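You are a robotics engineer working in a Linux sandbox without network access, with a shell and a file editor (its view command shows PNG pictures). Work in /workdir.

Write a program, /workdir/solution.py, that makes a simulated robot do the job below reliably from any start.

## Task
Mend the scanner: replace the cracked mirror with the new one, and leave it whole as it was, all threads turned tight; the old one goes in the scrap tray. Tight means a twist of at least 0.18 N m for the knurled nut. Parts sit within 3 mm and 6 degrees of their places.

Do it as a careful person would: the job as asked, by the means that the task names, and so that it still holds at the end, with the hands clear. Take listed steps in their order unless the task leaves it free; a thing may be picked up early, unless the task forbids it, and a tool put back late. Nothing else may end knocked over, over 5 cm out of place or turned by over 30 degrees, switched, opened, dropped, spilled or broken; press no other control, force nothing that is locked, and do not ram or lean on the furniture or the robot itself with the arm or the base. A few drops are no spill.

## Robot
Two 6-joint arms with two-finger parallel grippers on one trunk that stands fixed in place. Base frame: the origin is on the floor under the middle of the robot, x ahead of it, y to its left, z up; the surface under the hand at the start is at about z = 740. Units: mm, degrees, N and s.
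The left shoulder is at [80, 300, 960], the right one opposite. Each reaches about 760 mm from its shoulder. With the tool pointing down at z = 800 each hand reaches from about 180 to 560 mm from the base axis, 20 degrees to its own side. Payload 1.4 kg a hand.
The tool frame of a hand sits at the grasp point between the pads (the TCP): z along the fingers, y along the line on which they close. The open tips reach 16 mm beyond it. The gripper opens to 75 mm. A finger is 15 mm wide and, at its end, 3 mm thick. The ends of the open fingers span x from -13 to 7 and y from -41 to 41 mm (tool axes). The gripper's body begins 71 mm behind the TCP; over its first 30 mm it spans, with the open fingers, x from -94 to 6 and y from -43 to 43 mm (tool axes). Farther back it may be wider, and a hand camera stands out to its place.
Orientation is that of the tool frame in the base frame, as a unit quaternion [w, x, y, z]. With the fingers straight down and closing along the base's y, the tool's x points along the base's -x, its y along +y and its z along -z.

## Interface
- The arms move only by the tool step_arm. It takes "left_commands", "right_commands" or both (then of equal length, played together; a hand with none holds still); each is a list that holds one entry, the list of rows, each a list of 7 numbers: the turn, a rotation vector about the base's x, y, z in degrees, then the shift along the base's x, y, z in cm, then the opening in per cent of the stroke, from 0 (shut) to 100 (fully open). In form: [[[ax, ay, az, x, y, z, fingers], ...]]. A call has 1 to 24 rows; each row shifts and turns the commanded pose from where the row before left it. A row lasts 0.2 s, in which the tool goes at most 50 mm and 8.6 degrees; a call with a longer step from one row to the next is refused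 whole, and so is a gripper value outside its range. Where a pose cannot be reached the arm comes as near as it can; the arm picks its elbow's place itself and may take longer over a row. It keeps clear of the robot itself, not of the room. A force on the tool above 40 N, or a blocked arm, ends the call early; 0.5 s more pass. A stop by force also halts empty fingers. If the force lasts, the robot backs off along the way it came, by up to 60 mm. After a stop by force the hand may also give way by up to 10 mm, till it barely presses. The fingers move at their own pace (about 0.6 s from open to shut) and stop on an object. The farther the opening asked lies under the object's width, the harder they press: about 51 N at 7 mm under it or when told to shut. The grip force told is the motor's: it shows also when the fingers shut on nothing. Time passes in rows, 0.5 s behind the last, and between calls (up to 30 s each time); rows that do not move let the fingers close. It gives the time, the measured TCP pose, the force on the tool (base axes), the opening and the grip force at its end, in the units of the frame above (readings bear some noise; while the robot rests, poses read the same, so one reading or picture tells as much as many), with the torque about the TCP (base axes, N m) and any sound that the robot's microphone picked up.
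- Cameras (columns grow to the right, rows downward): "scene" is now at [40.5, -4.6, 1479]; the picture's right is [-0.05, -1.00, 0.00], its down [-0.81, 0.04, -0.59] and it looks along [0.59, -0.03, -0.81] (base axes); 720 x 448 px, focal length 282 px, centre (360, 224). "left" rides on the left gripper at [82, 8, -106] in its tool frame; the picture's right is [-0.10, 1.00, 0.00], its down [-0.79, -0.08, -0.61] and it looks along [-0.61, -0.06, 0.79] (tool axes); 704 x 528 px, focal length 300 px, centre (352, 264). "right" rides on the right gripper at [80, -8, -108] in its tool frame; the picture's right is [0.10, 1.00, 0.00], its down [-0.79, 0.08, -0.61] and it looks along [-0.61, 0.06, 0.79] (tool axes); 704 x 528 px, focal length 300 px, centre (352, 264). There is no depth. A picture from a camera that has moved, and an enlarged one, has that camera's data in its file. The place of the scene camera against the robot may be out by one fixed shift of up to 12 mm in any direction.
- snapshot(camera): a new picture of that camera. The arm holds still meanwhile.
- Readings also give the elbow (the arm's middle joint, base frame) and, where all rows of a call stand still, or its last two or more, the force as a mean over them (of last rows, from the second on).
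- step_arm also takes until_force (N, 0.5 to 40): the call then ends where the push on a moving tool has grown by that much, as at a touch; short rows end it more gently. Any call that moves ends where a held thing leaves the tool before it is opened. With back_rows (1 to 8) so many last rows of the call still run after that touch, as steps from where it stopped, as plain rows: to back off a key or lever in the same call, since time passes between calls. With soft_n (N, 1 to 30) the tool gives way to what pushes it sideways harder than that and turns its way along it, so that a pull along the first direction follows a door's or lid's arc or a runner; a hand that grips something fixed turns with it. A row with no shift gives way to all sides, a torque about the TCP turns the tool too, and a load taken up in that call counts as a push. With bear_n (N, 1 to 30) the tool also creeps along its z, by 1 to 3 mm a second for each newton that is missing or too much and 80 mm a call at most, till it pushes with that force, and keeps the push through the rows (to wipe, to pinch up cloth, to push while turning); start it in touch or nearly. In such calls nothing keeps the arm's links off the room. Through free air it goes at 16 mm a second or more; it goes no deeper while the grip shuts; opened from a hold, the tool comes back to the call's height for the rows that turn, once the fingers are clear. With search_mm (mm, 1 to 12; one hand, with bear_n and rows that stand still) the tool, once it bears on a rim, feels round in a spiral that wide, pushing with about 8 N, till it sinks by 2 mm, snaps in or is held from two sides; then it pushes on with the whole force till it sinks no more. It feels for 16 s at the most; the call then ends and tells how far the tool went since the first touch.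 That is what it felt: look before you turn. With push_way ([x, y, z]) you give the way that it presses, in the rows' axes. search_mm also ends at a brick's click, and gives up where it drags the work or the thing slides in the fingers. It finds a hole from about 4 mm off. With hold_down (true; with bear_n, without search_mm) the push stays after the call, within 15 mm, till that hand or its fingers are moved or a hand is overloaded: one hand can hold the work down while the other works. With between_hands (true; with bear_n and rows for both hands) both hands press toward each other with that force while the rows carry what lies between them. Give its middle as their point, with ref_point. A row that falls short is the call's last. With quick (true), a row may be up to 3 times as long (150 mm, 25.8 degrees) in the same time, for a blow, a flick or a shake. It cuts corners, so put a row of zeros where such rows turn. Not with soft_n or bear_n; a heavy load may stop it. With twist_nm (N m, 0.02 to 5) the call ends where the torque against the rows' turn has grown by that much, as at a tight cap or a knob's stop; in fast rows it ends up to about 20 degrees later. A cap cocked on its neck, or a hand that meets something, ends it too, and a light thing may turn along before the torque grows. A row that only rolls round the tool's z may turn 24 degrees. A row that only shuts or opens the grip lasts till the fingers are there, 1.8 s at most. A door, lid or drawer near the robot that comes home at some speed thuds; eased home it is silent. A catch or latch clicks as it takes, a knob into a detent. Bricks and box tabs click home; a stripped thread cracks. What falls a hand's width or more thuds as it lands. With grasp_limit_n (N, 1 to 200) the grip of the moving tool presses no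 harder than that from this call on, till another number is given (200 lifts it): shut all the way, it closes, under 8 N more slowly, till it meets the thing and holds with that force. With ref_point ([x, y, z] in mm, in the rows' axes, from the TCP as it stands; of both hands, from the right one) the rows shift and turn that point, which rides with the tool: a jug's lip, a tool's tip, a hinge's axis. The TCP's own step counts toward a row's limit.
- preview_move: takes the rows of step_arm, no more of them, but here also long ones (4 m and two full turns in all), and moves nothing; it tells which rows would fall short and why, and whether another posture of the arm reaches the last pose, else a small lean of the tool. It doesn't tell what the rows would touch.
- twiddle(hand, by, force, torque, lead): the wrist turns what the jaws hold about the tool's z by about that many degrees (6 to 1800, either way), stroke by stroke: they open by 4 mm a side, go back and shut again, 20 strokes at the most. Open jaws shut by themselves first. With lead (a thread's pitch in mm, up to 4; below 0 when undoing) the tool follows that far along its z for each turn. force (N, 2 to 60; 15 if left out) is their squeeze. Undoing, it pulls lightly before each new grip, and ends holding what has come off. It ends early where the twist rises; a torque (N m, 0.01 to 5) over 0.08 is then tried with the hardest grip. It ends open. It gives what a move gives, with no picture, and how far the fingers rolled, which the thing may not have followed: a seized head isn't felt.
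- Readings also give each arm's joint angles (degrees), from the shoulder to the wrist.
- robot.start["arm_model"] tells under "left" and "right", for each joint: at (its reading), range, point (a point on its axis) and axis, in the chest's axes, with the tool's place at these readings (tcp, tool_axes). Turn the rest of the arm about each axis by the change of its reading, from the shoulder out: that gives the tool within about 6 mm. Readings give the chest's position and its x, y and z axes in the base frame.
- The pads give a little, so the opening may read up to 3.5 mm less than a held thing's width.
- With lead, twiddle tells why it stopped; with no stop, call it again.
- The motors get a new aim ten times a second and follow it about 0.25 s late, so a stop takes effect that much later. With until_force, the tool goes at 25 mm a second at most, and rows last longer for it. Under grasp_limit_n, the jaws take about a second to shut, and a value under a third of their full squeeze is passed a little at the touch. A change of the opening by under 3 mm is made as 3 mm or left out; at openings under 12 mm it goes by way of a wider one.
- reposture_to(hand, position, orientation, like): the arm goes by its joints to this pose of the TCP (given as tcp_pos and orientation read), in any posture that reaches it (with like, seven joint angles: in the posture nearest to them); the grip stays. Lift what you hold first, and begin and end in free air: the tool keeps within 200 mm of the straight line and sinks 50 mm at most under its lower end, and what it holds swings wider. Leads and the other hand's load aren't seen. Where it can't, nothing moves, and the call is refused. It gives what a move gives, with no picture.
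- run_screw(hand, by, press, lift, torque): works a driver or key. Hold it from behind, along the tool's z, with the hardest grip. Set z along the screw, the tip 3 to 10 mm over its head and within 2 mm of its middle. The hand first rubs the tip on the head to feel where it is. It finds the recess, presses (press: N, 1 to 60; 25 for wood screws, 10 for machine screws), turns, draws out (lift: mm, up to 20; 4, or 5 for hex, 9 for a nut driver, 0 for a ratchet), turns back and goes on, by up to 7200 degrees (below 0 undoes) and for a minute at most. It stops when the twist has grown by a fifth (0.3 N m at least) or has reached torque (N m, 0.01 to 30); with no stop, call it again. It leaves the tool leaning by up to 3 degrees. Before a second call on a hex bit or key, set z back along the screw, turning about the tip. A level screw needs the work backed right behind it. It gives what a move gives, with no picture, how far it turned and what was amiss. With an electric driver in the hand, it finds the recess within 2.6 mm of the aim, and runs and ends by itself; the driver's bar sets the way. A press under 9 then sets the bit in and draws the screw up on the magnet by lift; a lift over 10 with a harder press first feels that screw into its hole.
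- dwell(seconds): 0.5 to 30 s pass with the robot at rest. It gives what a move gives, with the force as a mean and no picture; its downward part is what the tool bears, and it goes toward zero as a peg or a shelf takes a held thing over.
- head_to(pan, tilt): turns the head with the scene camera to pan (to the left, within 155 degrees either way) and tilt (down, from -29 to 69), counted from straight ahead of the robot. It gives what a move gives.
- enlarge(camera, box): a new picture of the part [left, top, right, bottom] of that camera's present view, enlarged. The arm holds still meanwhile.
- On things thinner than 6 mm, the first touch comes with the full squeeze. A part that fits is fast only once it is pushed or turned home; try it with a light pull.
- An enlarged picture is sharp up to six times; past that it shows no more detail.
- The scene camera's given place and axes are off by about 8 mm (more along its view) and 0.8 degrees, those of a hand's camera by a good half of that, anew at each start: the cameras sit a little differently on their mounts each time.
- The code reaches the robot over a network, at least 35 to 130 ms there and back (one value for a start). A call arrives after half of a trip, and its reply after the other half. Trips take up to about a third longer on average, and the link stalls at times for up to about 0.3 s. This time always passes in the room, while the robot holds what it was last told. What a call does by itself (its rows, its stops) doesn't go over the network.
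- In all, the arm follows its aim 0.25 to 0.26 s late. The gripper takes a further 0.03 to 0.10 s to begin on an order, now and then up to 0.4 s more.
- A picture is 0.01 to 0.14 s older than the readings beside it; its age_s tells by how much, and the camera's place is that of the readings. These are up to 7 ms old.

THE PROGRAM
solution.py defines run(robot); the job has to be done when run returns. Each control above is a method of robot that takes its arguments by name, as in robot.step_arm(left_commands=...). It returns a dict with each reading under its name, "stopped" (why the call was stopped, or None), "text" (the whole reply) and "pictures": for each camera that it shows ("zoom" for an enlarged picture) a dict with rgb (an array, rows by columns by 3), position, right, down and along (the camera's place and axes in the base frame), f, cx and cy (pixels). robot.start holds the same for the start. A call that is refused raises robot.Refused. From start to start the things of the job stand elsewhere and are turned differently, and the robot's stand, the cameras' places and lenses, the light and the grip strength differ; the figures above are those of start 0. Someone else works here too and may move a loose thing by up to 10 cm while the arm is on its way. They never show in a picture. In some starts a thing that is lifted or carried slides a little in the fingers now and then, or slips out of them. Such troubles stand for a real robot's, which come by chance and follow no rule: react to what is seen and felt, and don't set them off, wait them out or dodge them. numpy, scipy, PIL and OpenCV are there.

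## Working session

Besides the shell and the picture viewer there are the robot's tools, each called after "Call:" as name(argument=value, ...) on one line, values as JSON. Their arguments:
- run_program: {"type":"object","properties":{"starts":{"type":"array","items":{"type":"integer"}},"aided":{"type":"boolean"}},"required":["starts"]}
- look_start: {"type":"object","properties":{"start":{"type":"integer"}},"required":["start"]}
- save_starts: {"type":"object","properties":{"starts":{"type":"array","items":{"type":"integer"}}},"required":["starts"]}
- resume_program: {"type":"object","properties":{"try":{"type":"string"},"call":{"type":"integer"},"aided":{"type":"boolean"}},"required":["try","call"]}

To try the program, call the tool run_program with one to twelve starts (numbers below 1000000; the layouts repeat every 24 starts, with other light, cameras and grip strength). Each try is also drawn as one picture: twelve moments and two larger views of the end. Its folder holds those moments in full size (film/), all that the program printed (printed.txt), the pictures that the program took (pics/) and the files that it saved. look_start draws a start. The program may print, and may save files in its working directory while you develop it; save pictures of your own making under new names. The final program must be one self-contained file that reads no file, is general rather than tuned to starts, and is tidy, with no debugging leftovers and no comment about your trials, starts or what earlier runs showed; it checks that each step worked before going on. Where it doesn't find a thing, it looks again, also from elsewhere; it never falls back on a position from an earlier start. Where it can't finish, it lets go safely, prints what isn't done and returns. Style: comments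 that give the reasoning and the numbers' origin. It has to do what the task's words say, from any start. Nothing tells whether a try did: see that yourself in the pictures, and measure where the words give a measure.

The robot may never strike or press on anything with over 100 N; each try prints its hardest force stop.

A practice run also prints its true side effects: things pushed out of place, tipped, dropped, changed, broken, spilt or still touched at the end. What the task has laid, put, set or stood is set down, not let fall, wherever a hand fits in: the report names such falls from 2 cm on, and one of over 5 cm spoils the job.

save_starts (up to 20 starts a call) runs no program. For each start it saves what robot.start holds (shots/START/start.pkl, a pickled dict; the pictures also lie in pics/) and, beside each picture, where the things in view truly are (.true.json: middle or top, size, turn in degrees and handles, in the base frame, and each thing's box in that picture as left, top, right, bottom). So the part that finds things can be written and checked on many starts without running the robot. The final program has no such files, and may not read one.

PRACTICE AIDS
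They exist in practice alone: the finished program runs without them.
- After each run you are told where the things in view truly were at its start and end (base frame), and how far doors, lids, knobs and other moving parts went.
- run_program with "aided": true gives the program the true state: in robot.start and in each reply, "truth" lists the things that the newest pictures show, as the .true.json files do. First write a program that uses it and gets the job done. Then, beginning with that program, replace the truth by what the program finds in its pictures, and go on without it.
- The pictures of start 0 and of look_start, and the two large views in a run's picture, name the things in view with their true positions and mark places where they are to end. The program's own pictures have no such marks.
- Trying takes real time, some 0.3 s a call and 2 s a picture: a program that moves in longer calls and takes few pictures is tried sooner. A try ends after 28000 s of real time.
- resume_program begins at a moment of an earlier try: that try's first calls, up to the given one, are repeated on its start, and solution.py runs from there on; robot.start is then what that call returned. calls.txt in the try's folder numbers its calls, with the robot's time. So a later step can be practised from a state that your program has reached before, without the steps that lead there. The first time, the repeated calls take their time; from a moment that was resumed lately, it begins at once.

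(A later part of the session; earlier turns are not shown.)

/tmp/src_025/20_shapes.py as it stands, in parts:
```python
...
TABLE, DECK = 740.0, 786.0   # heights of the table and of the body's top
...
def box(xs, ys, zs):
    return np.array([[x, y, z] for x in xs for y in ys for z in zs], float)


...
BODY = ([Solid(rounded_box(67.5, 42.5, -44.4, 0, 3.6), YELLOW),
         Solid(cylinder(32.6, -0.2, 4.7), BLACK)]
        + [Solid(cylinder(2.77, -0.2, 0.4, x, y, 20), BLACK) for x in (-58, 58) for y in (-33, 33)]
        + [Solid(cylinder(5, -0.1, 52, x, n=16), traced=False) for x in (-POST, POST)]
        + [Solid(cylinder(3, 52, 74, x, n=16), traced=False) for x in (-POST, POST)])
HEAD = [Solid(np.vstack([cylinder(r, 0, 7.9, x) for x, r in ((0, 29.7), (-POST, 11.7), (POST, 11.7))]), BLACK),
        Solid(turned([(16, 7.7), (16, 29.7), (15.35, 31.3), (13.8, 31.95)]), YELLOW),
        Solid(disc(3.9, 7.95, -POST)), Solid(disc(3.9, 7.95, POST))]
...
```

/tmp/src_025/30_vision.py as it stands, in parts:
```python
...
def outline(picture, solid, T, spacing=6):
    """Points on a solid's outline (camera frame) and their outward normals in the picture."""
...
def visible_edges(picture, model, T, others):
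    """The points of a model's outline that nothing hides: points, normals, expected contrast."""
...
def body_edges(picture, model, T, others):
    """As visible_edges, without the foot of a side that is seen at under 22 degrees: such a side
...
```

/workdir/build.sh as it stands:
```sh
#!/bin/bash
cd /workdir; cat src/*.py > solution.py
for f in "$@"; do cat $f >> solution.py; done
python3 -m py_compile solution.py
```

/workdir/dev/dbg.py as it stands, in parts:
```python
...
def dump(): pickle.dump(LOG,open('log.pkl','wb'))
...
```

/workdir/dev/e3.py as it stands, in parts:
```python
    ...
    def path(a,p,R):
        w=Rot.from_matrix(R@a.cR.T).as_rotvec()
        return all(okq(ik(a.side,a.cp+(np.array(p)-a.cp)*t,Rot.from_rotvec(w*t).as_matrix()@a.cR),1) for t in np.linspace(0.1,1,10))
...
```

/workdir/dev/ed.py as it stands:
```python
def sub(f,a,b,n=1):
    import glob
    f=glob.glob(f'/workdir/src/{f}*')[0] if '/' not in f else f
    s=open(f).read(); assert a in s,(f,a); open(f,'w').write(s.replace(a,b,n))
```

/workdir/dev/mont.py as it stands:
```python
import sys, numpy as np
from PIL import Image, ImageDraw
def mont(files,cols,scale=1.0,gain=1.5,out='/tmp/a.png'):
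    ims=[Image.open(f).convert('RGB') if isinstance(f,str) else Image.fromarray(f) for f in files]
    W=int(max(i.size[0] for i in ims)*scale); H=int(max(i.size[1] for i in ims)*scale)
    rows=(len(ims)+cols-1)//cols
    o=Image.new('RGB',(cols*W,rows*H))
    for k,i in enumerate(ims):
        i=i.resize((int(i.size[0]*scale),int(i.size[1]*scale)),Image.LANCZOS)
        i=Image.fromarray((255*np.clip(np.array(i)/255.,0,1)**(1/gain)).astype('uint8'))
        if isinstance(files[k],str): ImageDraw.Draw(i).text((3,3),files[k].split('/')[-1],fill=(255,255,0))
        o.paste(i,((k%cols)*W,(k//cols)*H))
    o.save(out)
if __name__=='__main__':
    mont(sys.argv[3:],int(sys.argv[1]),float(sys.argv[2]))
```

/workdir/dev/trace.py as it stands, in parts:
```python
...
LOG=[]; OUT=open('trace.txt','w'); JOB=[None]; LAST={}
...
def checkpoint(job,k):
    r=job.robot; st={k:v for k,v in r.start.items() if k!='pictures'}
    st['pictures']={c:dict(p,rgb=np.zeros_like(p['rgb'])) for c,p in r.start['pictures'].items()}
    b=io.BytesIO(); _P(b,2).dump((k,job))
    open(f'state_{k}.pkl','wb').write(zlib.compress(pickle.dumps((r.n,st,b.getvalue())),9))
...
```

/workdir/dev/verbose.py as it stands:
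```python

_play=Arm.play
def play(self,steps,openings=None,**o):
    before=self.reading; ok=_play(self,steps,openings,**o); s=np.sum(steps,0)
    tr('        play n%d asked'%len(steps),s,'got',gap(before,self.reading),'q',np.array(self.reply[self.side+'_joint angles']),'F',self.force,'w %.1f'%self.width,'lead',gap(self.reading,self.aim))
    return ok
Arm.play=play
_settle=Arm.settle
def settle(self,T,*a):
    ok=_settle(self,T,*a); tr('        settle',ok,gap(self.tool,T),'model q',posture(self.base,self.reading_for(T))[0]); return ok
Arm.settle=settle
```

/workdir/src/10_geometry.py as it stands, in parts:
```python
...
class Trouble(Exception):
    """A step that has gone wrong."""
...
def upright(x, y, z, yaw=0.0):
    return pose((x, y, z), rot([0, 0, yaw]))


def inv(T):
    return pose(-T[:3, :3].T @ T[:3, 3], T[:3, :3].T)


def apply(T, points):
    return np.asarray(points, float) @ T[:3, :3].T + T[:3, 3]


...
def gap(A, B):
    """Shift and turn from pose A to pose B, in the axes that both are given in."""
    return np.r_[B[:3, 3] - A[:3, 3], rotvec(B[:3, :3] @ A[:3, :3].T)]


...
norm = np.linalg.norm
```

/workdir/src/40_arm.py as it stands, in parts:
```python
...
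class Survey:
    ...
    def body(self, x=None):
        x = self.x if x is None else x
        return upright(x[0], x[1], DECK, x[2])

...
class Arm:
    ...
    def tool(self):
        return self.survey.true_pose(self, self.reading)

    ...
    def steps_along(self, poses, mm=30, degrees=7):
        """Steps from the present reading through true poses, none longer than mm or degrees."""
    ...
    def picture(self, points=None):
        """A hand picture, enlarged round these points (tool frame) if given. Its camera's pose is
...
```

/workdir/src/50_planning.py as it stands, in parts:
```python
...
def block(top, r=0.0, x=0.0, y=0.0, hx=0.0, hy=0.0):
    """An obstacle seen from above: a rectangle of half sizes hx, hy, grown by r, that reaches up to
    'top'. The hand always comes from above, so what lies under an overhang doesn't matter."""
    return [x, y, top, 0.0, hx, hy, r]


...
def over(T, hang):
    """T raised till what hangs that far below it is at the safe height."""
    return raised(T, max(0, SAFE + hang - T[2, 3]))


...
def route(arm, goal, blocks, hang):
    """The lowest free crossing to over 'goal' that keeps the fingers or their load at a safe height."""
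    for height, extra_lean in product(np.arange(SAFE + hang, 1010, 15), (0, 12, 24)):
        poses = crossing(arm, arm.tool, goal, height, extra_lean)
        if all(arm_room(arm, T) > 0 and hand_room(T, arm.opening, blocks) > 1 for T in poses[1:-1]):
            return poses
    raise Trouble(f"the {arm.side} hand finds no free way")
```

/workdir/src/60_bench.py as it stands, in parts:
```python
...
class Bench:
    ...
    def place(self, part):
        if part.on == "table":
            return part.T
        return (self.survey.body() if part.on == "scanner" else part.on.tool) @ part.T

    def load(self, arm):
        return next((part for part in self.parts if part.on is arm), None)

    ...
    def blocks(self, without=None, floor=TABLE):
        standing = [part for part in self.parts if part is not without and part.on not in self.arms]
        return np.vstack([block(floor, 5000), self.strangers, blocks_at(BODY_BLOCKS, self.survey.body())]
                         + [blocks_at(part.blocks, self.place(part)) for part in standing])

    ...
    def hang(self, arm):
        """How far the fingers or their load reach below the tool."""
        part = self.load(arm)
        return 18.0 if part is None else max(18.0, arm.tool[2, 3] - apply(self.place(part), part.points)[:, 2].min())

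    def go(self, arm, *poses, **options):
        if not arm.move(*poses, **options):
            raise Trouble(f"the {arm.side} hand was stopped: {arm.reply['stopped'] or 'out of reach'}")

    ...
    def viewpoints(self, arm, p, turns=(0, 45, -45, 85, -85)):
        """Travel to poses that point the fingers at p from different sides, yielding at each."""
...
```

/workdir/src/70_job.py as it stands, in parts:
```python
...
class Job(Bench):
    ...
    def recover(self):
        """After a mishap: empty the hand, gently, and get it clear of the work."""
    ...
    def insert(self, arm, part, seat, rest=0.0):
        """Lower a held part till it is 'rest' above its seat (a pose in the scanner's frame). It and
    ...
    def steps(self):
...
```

```bash
cd /workdir && grep -n -m1 -B22 -A60 "TROUBLE" runs/027_start56/trace.txt | cut -c1-210
```

```text
195-  < grip 38.6  = None F[-1.2 -0.4  3.1] Tz 0.01 w 38.9
196-      fit#58 reach 10 n 65 share 0.66 [ 0.  -1.3  0.9  0.  -0.   5.8] 0.1s
197- < sight right nut  = True [451.2 -210.4 738.9 y95.9 t0.0][([354.0, -50.0, 747.0], 96.0, 0), ([458.0, -218.0, 747.0], -62.0, 0)]
198-TRUTH [([354.0, -50.0, 747.0], 96.0, 0), ([458.0, -218.0, 747.0], -62.0, 0)] [([467.0, -112.0, 800.0], -22.0, 0)]
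199-=== step 3 take the laser head off call 262 t 527.4
200-      fit#59 reach 8 n 115 share 0.97 [ 0.4  0.9  0.3 -0.7 -0.3  0. ] 0.1s
201-< sight_body right  = True [ 459.5 -104.8  158.7]
202-> plan laser head None range(0, 360, 10) call 266 t 533.2
203-< plan laser head None range(0, 360, 10)  = (right 15 230 [315.0 -210.0 740.0 y150.0 t0.0] True) 
204-> pick right laser head 15 230 call 266 t 533.2
205-      fit#60 reach 8 n 149 share 0.96 [-0.1  0.8 -0.1 -1.   0.1 -0. ] 0.1s
206- < sight_body right  = True [ 459.4 -105.5  158.7]
207-      fit#61 reach 8 n 150 share 0.96 [ 0.4  0.3  0.4 -0.7  0.2 -0. ] 0.1s
208- < sight_body right  = True [ 459.3 -105.6  158.7]
209- < grip 26.5  = None F[0.8 1.  0.7] Tz -0.03 w 30.7
210- > lift right laser head [456.2 -107.3 865.3 y28.7 t165.0] call 275 t 544.4
211-      fit#62 reach 8 n 158 share 0.96 [ 1.3 -0.8  0.6 -0.6  0.2  0.1] 0.1s
212-      fit#63 reach 2 n 128 share 0.84 [ 0.1 -0.1  1.5 -0.2  0.5  0.2] 0.0s
213-      fit#64 reach 12 n 131 share 0.86 [ 0.  -0.   1.4 -0.1 -0.   0. ] 0.2s
214-  < sight_held right laser head  = None F[-0.  -0.1 -2.1] Tz 0.00 w 30.7 part-in-body [-0.1 -1.1 34.4  0.5 -0.3  0.3]
215-> set_down right laser head [315.0 -210.0 740.0 y150.0 t0.0] False call 282 t 551.5
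216-      ! call 284 t 555.3 stopped in row 8 (right hand): the held thing left the tool; the commanded pose is now the measured one | 
217:!!! TROUBLE the right hand was stopped: stopped in row 8 (right hand): the held thing left the tool; the commanded pose is now the measured one
218-> recover call 284 t 555.3
219- < grip 38  = None F[-0.2  0.3  0.2] Tz -0.01 w 38.0
220-=== step 3 take the laser head off call 287 t 558.4
221-      fit#65 reach 10 n 8 share 0.04 [ 5.   0.5  0.1  0.  -0.  -0. ] 0.1s
222-      fit#66 reach 120 n 35 share 0.43 [  12.5 -107.1    0.4   -0.     0.   101.9] 6.3s
223-< sight right laser head False  = False [313.8 -210.0 740.0 y150.0 t0.0][([349.0, -123.0, 756.0], -106.0, 180)]
224-      fit#67 reach 10 n 6 share 0.03 [ 1.9  2.7 -0.3 -0.   0.   0.3] 0.1s
225-      fit#68 reach 120 n 31 share 0.51 [  29.1 -108.4    0.1   -0.     0.   107.5] 5.6s
226-< sight right laser head False  = False [313.8 -210.0 740.0 y150.0 t0.0][([349.0, -123.0, 756.0], -106.0, 180)]
227-      fit#69 reach 10 n 7 share 0.03 [ 9.  -1.1 -0.3 -0.  -0.   0.5] 0.1s
228-      fit#70 reach 120 n 37 share 0.37 [  7.9 -99.9   0.5  -0.    0.  101.4] 4.2s
229-< sight right laser head False  = False [313.8 -210.0 740.0 y150.0 t0.0][([349.0, -123.0, 756.0], -106.0, 180)]
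230-      fit#71 reach 10 n 7 share 0.04 [ 9.2 -7.9 -0.4 -0.   0.   0. ] 0.1s
231-      fit#72 reach 120 n 28 share 0.51 [  35.9 -103.4   -0.     0.    -0.   105.8] 3.8s
232-< sight right laser head False  = False [313.8 -210.0 740.0 y150.0 t0.0][([349.0, -123.0, 756.0], -106.0, 180)]
233-      fit#73 reach 10 n 5 share 0.03 [ 1.7  6.1 -0.2  0.   0.  -1.4] 0.1s
234-      fit#74 reach 120 n 45 share 0.36 [  9.1 -90.3   0.2   0.   -0.  101.3] 4.2s
235-< sight right laser head False  = False [313.8 -210.0 740.0 y150.0 t0.0][([349.0, -123.0, 756.0], -106.0, 180)]
236-!!! TROUBLE the laser head is lost
237-> recover call 308 t 606.6
238- < grip 44.0  = None F[-0.2 -0.8  0.1] Tz 0.01 w 43.8
239-=== step 3 take the laser head off call 311 t 614.7
240-      fit#75 reach 10 n 5 share 0.03 [ 7.7  2.1  1.3  0.   0.  -0.4] 0.1s
241-      fit#76 reach 120 n 39 share 0.43 [ 31.7 -98.9   1.   -0.    0.  124.7] 4.2s
242-< sight right laser head False  = False [313.8 -210.0 740.0 y150.0 t0.0][([349.0, -123.0, 756.0], -106.0, 180)]
243-      fit#77 reach 10 n 5 share 0.02 [ 3.   5.2 -0.4  0.   0.  -0.7] 0.1s
244-      fit#78 reach 120 n 30 share 0.41 [  27.4 -108.1    0.7   -0.1    0.   105.7] 4.4s
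245-< sight right laser head False  = False [313.8 -210.0 740.0 y150.0 t0.0][([349.0, -123.0, 756.0], -106.0, 180)]
246-      fit#79 reach 10 n 5 share 0.02 [ 2.3  7.2  0.7 -0.   0.  -1.6] 0.1s
247-      fit#80 reach 120 n 19 share 0.49 [ 97.3  93.2   0.2   0.   -0.  141.2] 4.4s
248-< sight right laser head False  = False [313.8 -210.0 740.0 y150.0 t0.0][([349.0, -123.0, 756.0], -106.0, 180)]
249-      fit#81 reach 10 n 6 share 0.03 [ 6.7 -9.   0.7  0.  -0.  -0.8] 0.1s
250-      fit#82 reach 120 n 30 share 0.50 [  35.4 -103.3   -0.1   -0.    -0.   106.1] 3.9s
251-< sight right laser head False  = False [313.8 -210.0 740.0 y150.0 t0.0][([349.0, -123.0, 756.0], -106.0, 180)]
252-      fit#83 reach 10 n 7 share 0.03 [ 6.3  4.   0.6  0.  -0.  -0.4] 0.1s
253-      fit#84 reach 120 n 47 share 0.39 [  9.3 -90.1   0.4   0.   -0.  101.3] 4.2s
254-< sight right laser head False  = False [313.8 -210.0 740.0 y150.0 t0.0][([349.0, -123.0, 756.0], -106.0, 180)]
255-!!! TROUBLE the laser head is lost
256-> recover call 332 t 661.8
257- < grip 49.8  = None F[ 0.2 -0.2 -0.4] Tz 0.01 w 49.9
258-=== step 3 take the laser head off call 335 t 669.6
259-      fit#85 reach 10 n 6 share 0.03 [-3.3  0.8  0.  -0.  -0.   1.4] 0.1s
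260-      fit#86 reach 120 n 22 share 0.43 [ -16.4 -105.     0.     0.    -0.    69.2] 3.8s
261-< sight right laser head False  = False [313.8 -210.0 740.0 y150.0 t0.0][([349.0, -123.0, 756.0], -106.0, 180)]
262-      fit#87 reach 10 n 7 share 0.03 [-0.1  6.3  0.1  0.   0.  -0.6] 0.1s
263-      fit#88 reach 120 n 30 share 0.42 [  27.8 -108.4    0.6   -0.1    0.   106.2] 3.8s
264-< sight right laser head False  = False [313.8 -210.0 740.0 y150.0 t0.0][([349.0, -123.0, 756.0], -106.0, 180)]
265-      fit#89 reach 10 n 1 share 0.00 [-4.7 -2.1  0.2  0.   0.   0.4] 0.1s
266-      fit#90 reach 120 n 13 share 0.48 [110.1  71.5   0.    0.   -0.  141.4] 3.8s
267-< sight right laser head False  = False [313.8 -210.0 740.0 y150.0 t0.0][([349.0, -123.0, 756.0], -106.0, 180)]
268-      fit#91 reach 10 n 5 share 0.02 [-5.5  2.  -0.   0.  -0.   0.3] 0.1s
269-      fit#92 reach 120 n 28 share 0.50 [  35.4 -103.5   -0.1   -0.    -0.   105.6] 4.8s
270-< sight right laser head False  = False [313.8 -210.0 740.0 y150.0 t0.0][([349.0, -123.0, 756.0], -106.0, 180)]
271-      fit#93 reach 10 n 5 share 0.02 [ 2.8  2.9 -0.   0.   0.  -0.2] 0.1s
272-      fit#94 reach 120 n 44 share 0.36 [  9.3 -90.2   0.5   0.   -0.  101.4] 5.3s
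273-< sight right laser head False  = False [313.8 -210.0 740.0 y150.0 t0.0][([349.0, -123.0, 756.0], -106.0, 180)]
274-!!! TROUBLE the laser head is lost
275-> recover call 356 t 716.0
276- < grip 55.9  = None F[0.  0.2 0. ] Tz 0.00 w 56.0
277-=== step 3 take the laser head off call 359 t 725.4
```

```bash
cd /workdir && python3 dev/mont.py 3 0.75 runs/027_start56/fit_0064.jpg runs/027_start56/fit_0066.jpg runs/027_start56/fit_0068.jpg runs/027_start56/fit_0070.jpg runs/027_start53/fit_0219.jpg runs/027_start53/fit_0220.jpg; grep -n -m1 -B12 -A50 "TROUBLE" runs/027_start57/trace.txt | cut -c1-230
```

```text
89-      fit#28 reach 8 n 145 share 0.95 [-0.  -1.6  0.  -0.1 -0.2  0.2] 0.1s
90- < sight_body right  = True [ 388.7 -196.7  123.6]
91-      fit#29 reach 8 n 149 share 0.96 [-2.  -0.1  0.4 -0.1 -0.  -0.2] 0.1s
92- < sight_body right  = True [ 388.8 -196.8  123.6]
93- < grip 21.1  = None F[-1.9 -0.8  0.7] Tz -0.05 w 25.4
94- > lift right nut [357.6 -155.1 871.6 y33.6 t170.0] call 118 t 233.3
95-      fit#30 reach 8 n 146 share 0.95 [-0.3 -0.7  0.7 -0.1 -0.1 -0.1] 0.1s
96-      fit#31 reach 2 n 47 share 0.78 [ 0.5 -0.   1.3 -0.1  0.4 -0.1] 0.0s
97-      fit#32 reach 12 n 47 share 0.78 [ 0.5 -0.   1.3 -0.1  0.4 -0. ] 0.2s
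98-  < sight_held right nut  = None F[-0.  -0.1 -1.9] Tz 0.03 w 25.4 part-in-body [-0.2 -0.3 32.7  0.4  0.1  0.1]
99-> set_down right nut [315.0 -90.0 740.0 y170.0 t0.0] False call 124 t 239.1
100-      ! call 126 t 243.0 stopped in row 12 (right hand): the held thing left the tool; the commanded pose is now the measured one | heard: thud
101:!!! TROUBLE the right hand was stopped: stopped in row 12 (right hand): the held thing left the tool; the commanded pose is now the measured one
102-> recover call 126 t 243.0
103- < grip 32.6  = None F[-0.2 -0.1 -0.1] Tz -0.03 w 32.4
104-=== step 1 take a nut off call 129 t 246.2
105-      fit#33 reach 10 n 3 share 0.04 [-9.2  7.9 -0.   0.  -0.  -0.6] 0.1s
106-      fit#34 reach 120 n 26 share 0.74 [-102.8  -35.5   -0.6    0.    -0.    -0.4] 1.0s
107-      fit#35 reach 10 n 48 share 0.74 [ 1.2  0.5  0.8 -0.   0.   3.9] 0.1s
108-< sight right nut False  = True [422.5 -74.1 740.2 y172.9 t0.0][([422.0, -83.0, 747.0], 150.0, 180), ([410.0, -249.0, 854.0], -58.0, 0)]
109-      fit#36 reach 10 n 49 share 0.60 [-2.2  1.7  0.3 -0.   0.  -2.1] 0.1s
110-      fit#37 reach 120 n 25 share 0.61 [-3.4  0.7 -1.3  0.  -0.  -1.4] 0.8s
111-< sight right nut False  = False [422.5 -74.1 740.2 y172.9 t0.0][([422.0, -83.0, 747.0], 150.0, 180), ([410.0, -249.0, 854.0], -58.0, 0)]
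112-      fit#38 reach 10 n 52 share 0.63 [-4.7  1.7 -1.4  0.  -0.   6.2] 0.1s
113-< sight right nut False  = True [427.0 -76.4 738.8 y179.1 t0.0][([422.0, -83.0, 747.0], 150.0, 180), ([410.0, -249.0, 854.0], -58.0, 0)]
114-> plan nut None range(0, 360, 10) call 141 t 259.3
115-< plan nut None range(0, 360, 10)  = (left 30 70 [345.0 -75.0 740.0 y-60.0 t0.0] True) 
116-> employ left call 141 t 259.3
117-      fit#39 reach 12 n 103 share 0.90 [-4.5 -3.   1.  -0.1 -0.2  0.1] 0.1s
118- < calibrate  = True [ 4.2  3.  -1.3  0.1  0.2 -0.1]
119-      fit#40 reach 110 n 123 share 0.97 [-3.4  8.1  5.5  0.4  0.1 -4.2] 5.4s
120-      fit#41 reach 8 n 238 share 0.97 [ 0.2  0.1  0.  -0.2 -0.1  0. ] 0.1s
121- < sight_body left True  = True [ 390.6 -199.1  123.1]
122-      fit#42 reach 8 n 155 share 0.98 [-0.   0.3  1.6  0.2  0.1 -0.3] 0.1s
123- < sight_body left False  = True [ 391.4 -199.9  122.9]
124-      fit#43 reach 8 n 166 share 0.99 [ 0.8  0.7 -0.6 -0.2 -0.  -0.2] 0.1s
125- < sight_body left False  = True [ 391.5 -200.2  122.8]
126-      fit#44 reach 8 n 170 share 0.98 [ 0.9  0.8 -1.8  0.2 -0.4 -0.6] 0.1s
127- < sight_body left False  = True [ 392.5 -201.1  122.5]
128-      fit#45 reach 8 n 150 share 0.99 [ 0.6  1.3 -0.1  0.4  0.1 -0.4] 0.1s
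129- < sight_body left False  = True [ 392.6 -201.1  122.4]
130-      fit#46 reach 10 n 42 share 0.53 [-0.6 -3.1 -0.1  0.   0.   4.1] 0.1s
131-      fit#47 reach 120 n 25 share 0.60 [-1.3 -3.5 -0.2  0.   0.  -0.4] 1.1s
132-< sight left nut False  = False [427.0 -76.4 738.8 y179.1 t0.0][([422.0, -83.0, 747.0], 150.0, 180), ([410.0, -249.0, 854.0], -58.0, 0)]
133-      fit#48 reach 10 n 47 share 0.60 [ 1.4  0.8 -1.2  0.   0.  -3.6] 0.1s
134-      fit#49 reach 120 n 23 share 0.59 [ 2.3  1.4 -0.3 -0.   0.  -1.8] 0.7s
135-< sight left nut False  = False [427.0 -76.4 738.8 y179.1 t0.0][([422.0, -83.0, 747.0], 150.0, 180), ([410.0, -249.0, 854.0], -58.0, 0)]
136-      fit#50 reach 10 n 27 share 0.47 [-4.3 -2.4 -1.3 -0.  -0.   1.1] 0.1s
137-      fit#51 reach 120 n 19 share 0.61 [-4.1 -3.4 -0.  -0.  -0.   1.4] 0.8s
138-< sight left nut False  = False [427.0 -76.4 738.8 y179.1 t0.0][([422.0, -83.0, 747.0], 150.0, 180), ([410.0, -249.0, 854.0], -58.0, 0)]
139-!!! TROUBLE the nut is lost
140-> recover call 173 t 316.9
141- < grip 80.9  = None F[ 1.4 -1.4  0.5] Tz 0.05 w 74.9
142-=== step 1 take a nut off call 176 t 321.1
143-      fit#52 reach 10 n 45 share 0.57 [-0.3 -1.9  0.1  0.  -0.  -0.1] 0.1s
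144-      fit#53 reach 120 n 8 share 0.73 [-114.8  -50.6    0.2    0.     0.    -0.1] 1.6s
145-< sight left nut False  = False [427.0 -76.4 738.8 y179.1 t0.0][([422.0, -83.0, 747.0], 150.0, 180), ([410.0, -249.0, 854.0], -58.0, 0)]
146-      fit#54 reach 10 n 46 share 0.59 [ 1.1  1.  -1.3  0.  -0.  -4.5] 0.1s
147-      fit#55 reach 120 n 11 share 0.65 [91.5 92.4  0.2 -0.   0.   0.5] 0.9s
148-< sight left nut False  = False [427.0 -76.4 738.8 y179.1 t0.0][([422.0, -83.0, 747.0], 150.0, 180), ([410.0, -249.0, 854.0], -58.0, 0)]
149-      fit#56 reach 10 n 26 share 0.46 [-3.6 -2.  -2.1 -0.   0.  -0.8] 0.1s
150-      fit#57 reach 120 n 18 share 0.53 [-3.9  0.8  0.1  0.   0.  -0.8] 0.7s
151-< sight left nut False  = False [427.0 -76.4 738.8 y179.1 t0.0][([422.0, -83.0, 747.0], 150.0, 180), ([410.0, -249.0, 854.0], -58.0, 0)]
```

View /tmp/a.png

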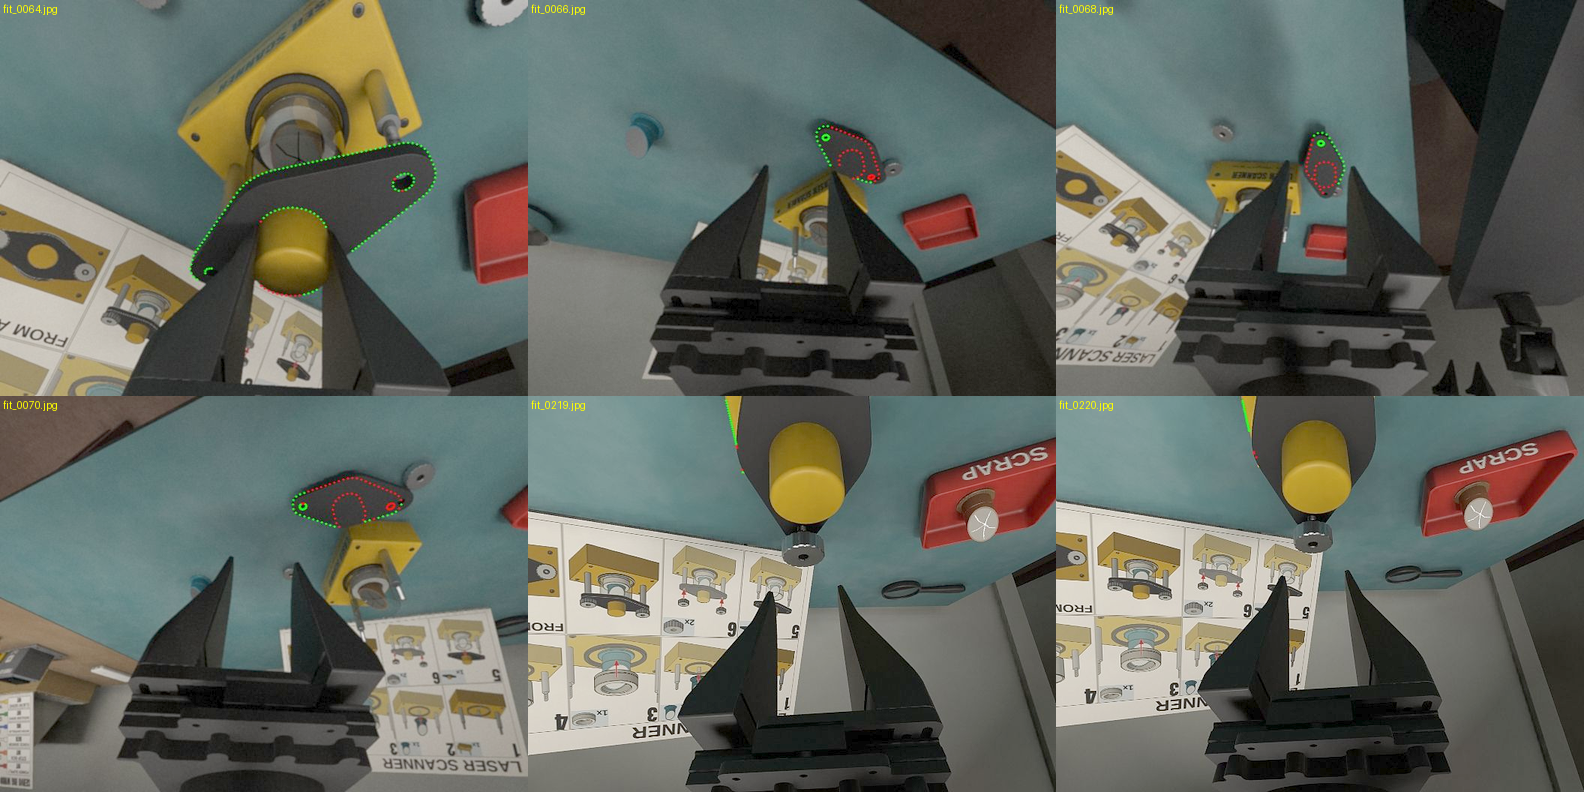

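```bash
cd /workdir && cp -r src /tmp/src_027
cat > /tmp/e.py <<'E'
import sys; sys.path.insert(0,'/workdir/dev')
from ed import sub
sub('40','''        self.aim = self.reading   # the commanded pose, which the robot doesn't tell
''','''        self.aim = self.reading   # the commanded pose, which the robot doesn't tell; None when lost track of
''')
sub('40','''            self.aim = reduce(moved, steps[i:i + 24], self.aim)
            stopped = reply["stopped"] or "out of reach" in reply["text"]
            if stopped or "bear_n" in options:
                self.aim = self.reading
            if stopped:
                return False
        return True
''','''            stopped = reply["stopped"] or "out of reach" in reply["text"]
            lost = stopped or self.aim is None or "bear_n" in options
            self.aim = None if lost else reduce(moved, steps[i:i + 24], self.aim)
            if stopped:
                return False
        return True
''')
sub('40','''        lead = gap(self.reading, self.aim)
        excess = [v * max(0, 1 - most / max(norm(v), 1e-9)) for v, most in ((lead[:3], 5), (lead[3:], 2))]
''','''        lead = np.zeros(6) if self.aim is None else gap(self.reading, self.aim)
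        excess = [v * max(0, 1 - most / max(norm(v), 1e-9)) for v, most in ((lead[:3], 9), (lead[3:], 3))]
''')
sub('40','''        return self.play(self.steps_along(poses, mm, degrees), **options)
''','''        done = self.play(self.steps_along(poses, mm, degrees), **options)
        if done and self.aim is None:   # in free air the tool rests within 3.5 mm of its command
            self.aim = self.reading
        return done
''')
sub('60','''        seated = [(solid, part.T) for part in self.parts if part.on == "scanner" for solid in part.model]
        return lambda T: body_edges(picture, BODY, T, others + [(solid, T @ seat) for solid, seat in seated])
''','''        """From over the far nut the body is nearly out of view. The laser head then stands in for it,
        though it has a millimetre of play on the studs."""
        def edges_at(T):
            def seated(but=None):
                return [(solid, T @ part.T) for part in self.parts if part.on == "scanner" and part is not but
                        for solid in part.model]

            edges = body_edges(picture, BODY, T, others + seated())
            if len(edges[0]) < 60 and self.head.on == "scanner":
                more = visible_edges(picture, HEAD, T @ self.head.T, others + seated(self.head) + [(s, T) for s in BODY])
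                edges = [np.vstack(pair) for pair in zip(edges, more)]
            return edges

        return edges_at
''')
E
python3 /tmp/e.py && sed -i "s/'lead',gap(self.reading,self.aim))/'lead',None if self.aim is None else gap(self.reading,self.aim))/" dev/verbose.py && cat /tmp/drop.py; grep -n "truth" -A3 dev/dbg.py | head -20; python3 - <<'E'
import json
d=json.load(open('/workdir/shots/0/pics/000_scene.true.json')) if __import__('os').path.exists('/workdir/shots/0/pics/000_scene.true.json') else None
import glob
f=glob.glob('/workdir/shots/0/**/*scene*.true.json',recursive=True); print(f)
d=json.load(open(f[0]))
for t in (d if isinstance(d,list) else d['things']): print({k:v for k,v in t.items() if k!='box'})
E
```

```text
def drops(self):
    alive=[self.nuts[0],self.nuts[1],self.head,self.window,self.shield,self.new]
    for rnd in range(3):
      for part in list(alive):
        try:
            while True:
                if not self.find(self.busy,part): raise Trouble('lost')
                arm,lean,yaw,T,last=self.plan(part,None,YAWS)
                if arm is self.busy: break
                self.employ(arm)
            spots=[S for _,S in zip(range(25),self.spots(part,part.T)) if norm(S[:2,3]-part.T[:2,3])>110]
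            self.pick(arm,part,lean,yaw)
            for S in spots:
                goal=S@upright(0,0,0,yaw_of(part.T)*0+yaw_of(self.place(part)))@inv(part.T)
                if arm_room(arm,goal)>0.5 and arm_room(arm,over(goal,self.hang(arm)))>0.5: break
            poses=route(arm,goal,self.blocks(),self.hang(arm)); self.go(arm,poses[0],mm=20)
            steps=arm.steps_along(poses[1:],35,8); n=len(steps)
            arm.play(steps,[arm.opening]*(n-2)+[part.width+15]*2)
            part.on,part.T='table',S
            self.robot.dwell(seconds=3); self.robot.snapshot(camera='scene'); t1=self.robot.truth
            self.robot.snapshot(camera=arm.side)
            t=[x for x in self.robot.truth+t1 if x['name'].endswith(part.name.split()[-1]) and 'centre' in x and x['name']!='cracked mirror']
            t=min(t,key=lambda x:norm(np.array(x['centre'][:2])-S[:2,3]))
            print(part.name,'n',n,'aim',S[:2,3],t['centre'],t.get('tilt'))
            if abs(t.get('tilt') or 0)>20:
                alive.remove(part); self.parts.remove(part); self.strangers=np.vstack([self.strangers,block(TABLE+56,40,*t['centre'][:2])])
        except Trouble as e:
            print(part.name,e); alive.remove(part); self.recover()
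Job.steps=lambda self:[('drops',lambda:drops(self))]
5:def truth(reply,name): return [t for t in reply.get('truth',[]) if t['name']==name]
6-def keep(tag,arm,picture,**kw):
7-    LOG.append(dict(tag=tag,side=arm.side,rgb=picture.raw,f=picture.f,centre=picture.centre,told=picture.told,mount=arm.mount,tool=arm.tool,width=arm.width,body=arm.survey.body(),**kw))
8-def dump(): pickle.dump(LOG,open('log.pkl','wb'))
--
35:    t=truth(robot.start,'scanner body')[0]; S.x[:3]=[*t['centre'][:2],t['yaw']]
36-    c=np.array(t['centre']); az=np.degrees(np.arctan2(*(c-a.base)[1::-1]))
37-    full=placed(HEAD,pose((0,0,52)))+placed(NUT,pose((52,0,60)))+placed(NUT,pose((-52,0,60)))+placed(WINDOW,pose((0,0,.1)))
38-    for k,(dy,l) in enumerate(((0,lean),(45,lean-10),(-45,lean-10))):
['/workdir/shots/0/pics/000_scene.true.json']
{'name': 'scanner body', 'centre': [504.0, -289.0, 800.0], 'size': [135.0, 85.0, 120.0], 'yaw': -83.0, 'tilt': 0, 'foot_top_z': [740.0, 860.0]}
{'name': 'mirror', 'centre': [650.0, -280.0, 764.0], 'size': [39.0, 39.0, 48.0], 'yaw': 129.0, 'tilt': 0, 'foot_top_z': [740.0, 788.0]}
{'name': 'light shield', 'centre': [504.0, -289.0, 795.0], 'size': [47.0, 47.0, 18.0], 'yaw': -83.0, 'tilt': 0, 'foot_top_z': [786.0, 804.0]}
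{'name': 'scanner window', 'centre': [504.0, -289.0, 812.0], 'size': [56.0, 56.0, 52.0], 'yaw': -83.0, 'tilt': 0, 'foot_top_z': [786.0, 838.0]}
{'name': 'laser head', 'centre': [504.0, -289.0, 854.0], 'size': [127.0, 60.0, 32.0], 'yaw': -83.0, 'tilt': 0, 'foot_top_z': [838.0, 870.0]}
{'name': 'knurled nut', 'centre': [498.0, -238.0, 854.0], 'size': [27.0, 27.0, 15.0], 'yaw': -83.0, 'tilt': 0, 'foot_top_z': [846.0, 861.0]}
{'name': 'knurled nut', 'centre': [510.0, -341.0, 854.0], 'size': [27.0, 27.0, 15.0], 'yaw': -83.0, 'tilt': 0, 'foot_top_z': [846.0, 861.0]}
{'name': 'cracked mirror', 'centre': [504.0, -289.0, 810.0], 'size': [39.0, 39.0, 48.0], 'yaw': -83.0, 'tilt': 0, 'foot_top_z': [786.0, 834.0]}
{'name': 'scan scrap', 'top': [562.0, -99.0, 744.0], 'size': [124.0, 104.0], 'yaw': -106.0}
{'name': 'scrap tray', 'centre': [562.0, -99.0, 755.0], 'size': [130.0, 110.0, 30.0], 'yaw': -106.0, 'tilt': 0, 'foot_top_z': [740.0, 770.0]}
```

```bash
cd /workdir && cat > dev/drop2.py <<'E'

# dev harness: drop every part once, at a random row of its first crossing; log where it comes to rest
_sd=Job.set_down; DROPPED=set(); RNG=np.random.default_rng()
class Skip(Exception): pass
def find_truth(self,part,near):
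    t=[]
    for cam in ('scene',self.busy.side):
        self.robot.snapshot(camera=cam); t+=self.robot.truth
    name={'nut':'knurled nut','window':'scanner window','new mirror':'mirror'}.get(part.name,part.name)
    t=[x for x in t if x['name']==name and 'centre' in x]
    if part in self.nuts:
        o=self.place([n for n in self.nuts if n is not part][0])[:3,3]+[0,0,7]
        t=[x for x in t if norm(np.array(x['centre'])-o)>14]
    return t[0] if t else None
def set_down(self,arm,part,T,in_tray=False):
    if id(part) in DROPPED: return _sd(self,arm,part,T,in_tray)
    DROPPED.add(id(part)); goal=T@inv(part.T)
    poses=route(arm,goal,self.blocks(),self.hang(arm))
    if poses[0][2,3]-arm.tool[2,3]>5: self.go(arm,poses[0],mm=20)
    steps=arm.steps_along(poses[1:]+[over(goal,self.hang(arm))],35,8); n=min(len(steps),24); r=int(RNG.integers(1,max(2,int(n*0.7))))
    steps=steps[:r+2]
    arm.play(steps,[arm.opening]*r+[part.width+6]*(len(steps)-r))
    at=inv(self.survey.body())@self.place(part)
    self.robot.dwell(seconds=4)
    k=LAST.get('k',0); tag=f'drop{len(DROPPED)}'; 
    r_=self.robot; st={kk:v for kk,v in r_.start.items() if kk!='pictures'}
    checkpoint(self,k); import os; os.rename(f'state_{k}.pkl',f'state_{tag}.pkl')
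    t=find_truth(self,part,at)
    self.recover()
    if t is None:
        for _ in self.viewpoints(arm,self.survey.body()[:3,3]):
            t=find_truth(self,part,at)
            if t: break
    if t is None: print(tag,part.name,'not in view'); self.parts.remove(part); raise Skip
    c=apply(inv(self.survey.body()),t['centre'])
    print(tag,part.name,f'row {r}/{n} at',at[:2,3].round(),'rest',c.round(),'tilt',t.get('tilt'),'z',t['foot_top_z'])
    if abs(t.get('tilt') or 0)>10 or t['foot_top_z'][0]>742:
        for _ in self.viewpoints(arm,np.array(t['centre']),(0,50,-50)):
            for zoom in (None,apply(inv(arm.tool),box((-80,80),(-80,80),(-20,30))+t['centre'])):
                p=arm.picture(zoom)
                LOG.append(dict(tag=tag,name=part.name,truth=t,rgb=p.raw,f=p.f,centre=p.centre,camera=arm.camera,tool=arm.tool,width=arm.width,body=self.survey.body(),others=[(q.name,self.place(q)) for q in self.parts if q is not part]))
        pickle.dump(LOG,open('log.pkl','wb'))
        if t['foot_top_z'][0]>780: raise SystemExit
        self.parts.remove(part); part.T=upright(*t['centre'][:2],TABLE); self.strangers=np.vstack([self.strangers,block(t['foot_top_z'][1],part.radius+5,*t['centre'][:2])])
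        raise Skip
    raise Trouble('dropped on purpose')
Job.set_down=set_down
_br=Job.bring
def bring(self,*a):
    try: _br(self,*a)
    except Skip: pass
Job.bring=bring
STOP=8
E
./build.sh dev/trace.py dev/drop2.py
```

```text
(no output)
```

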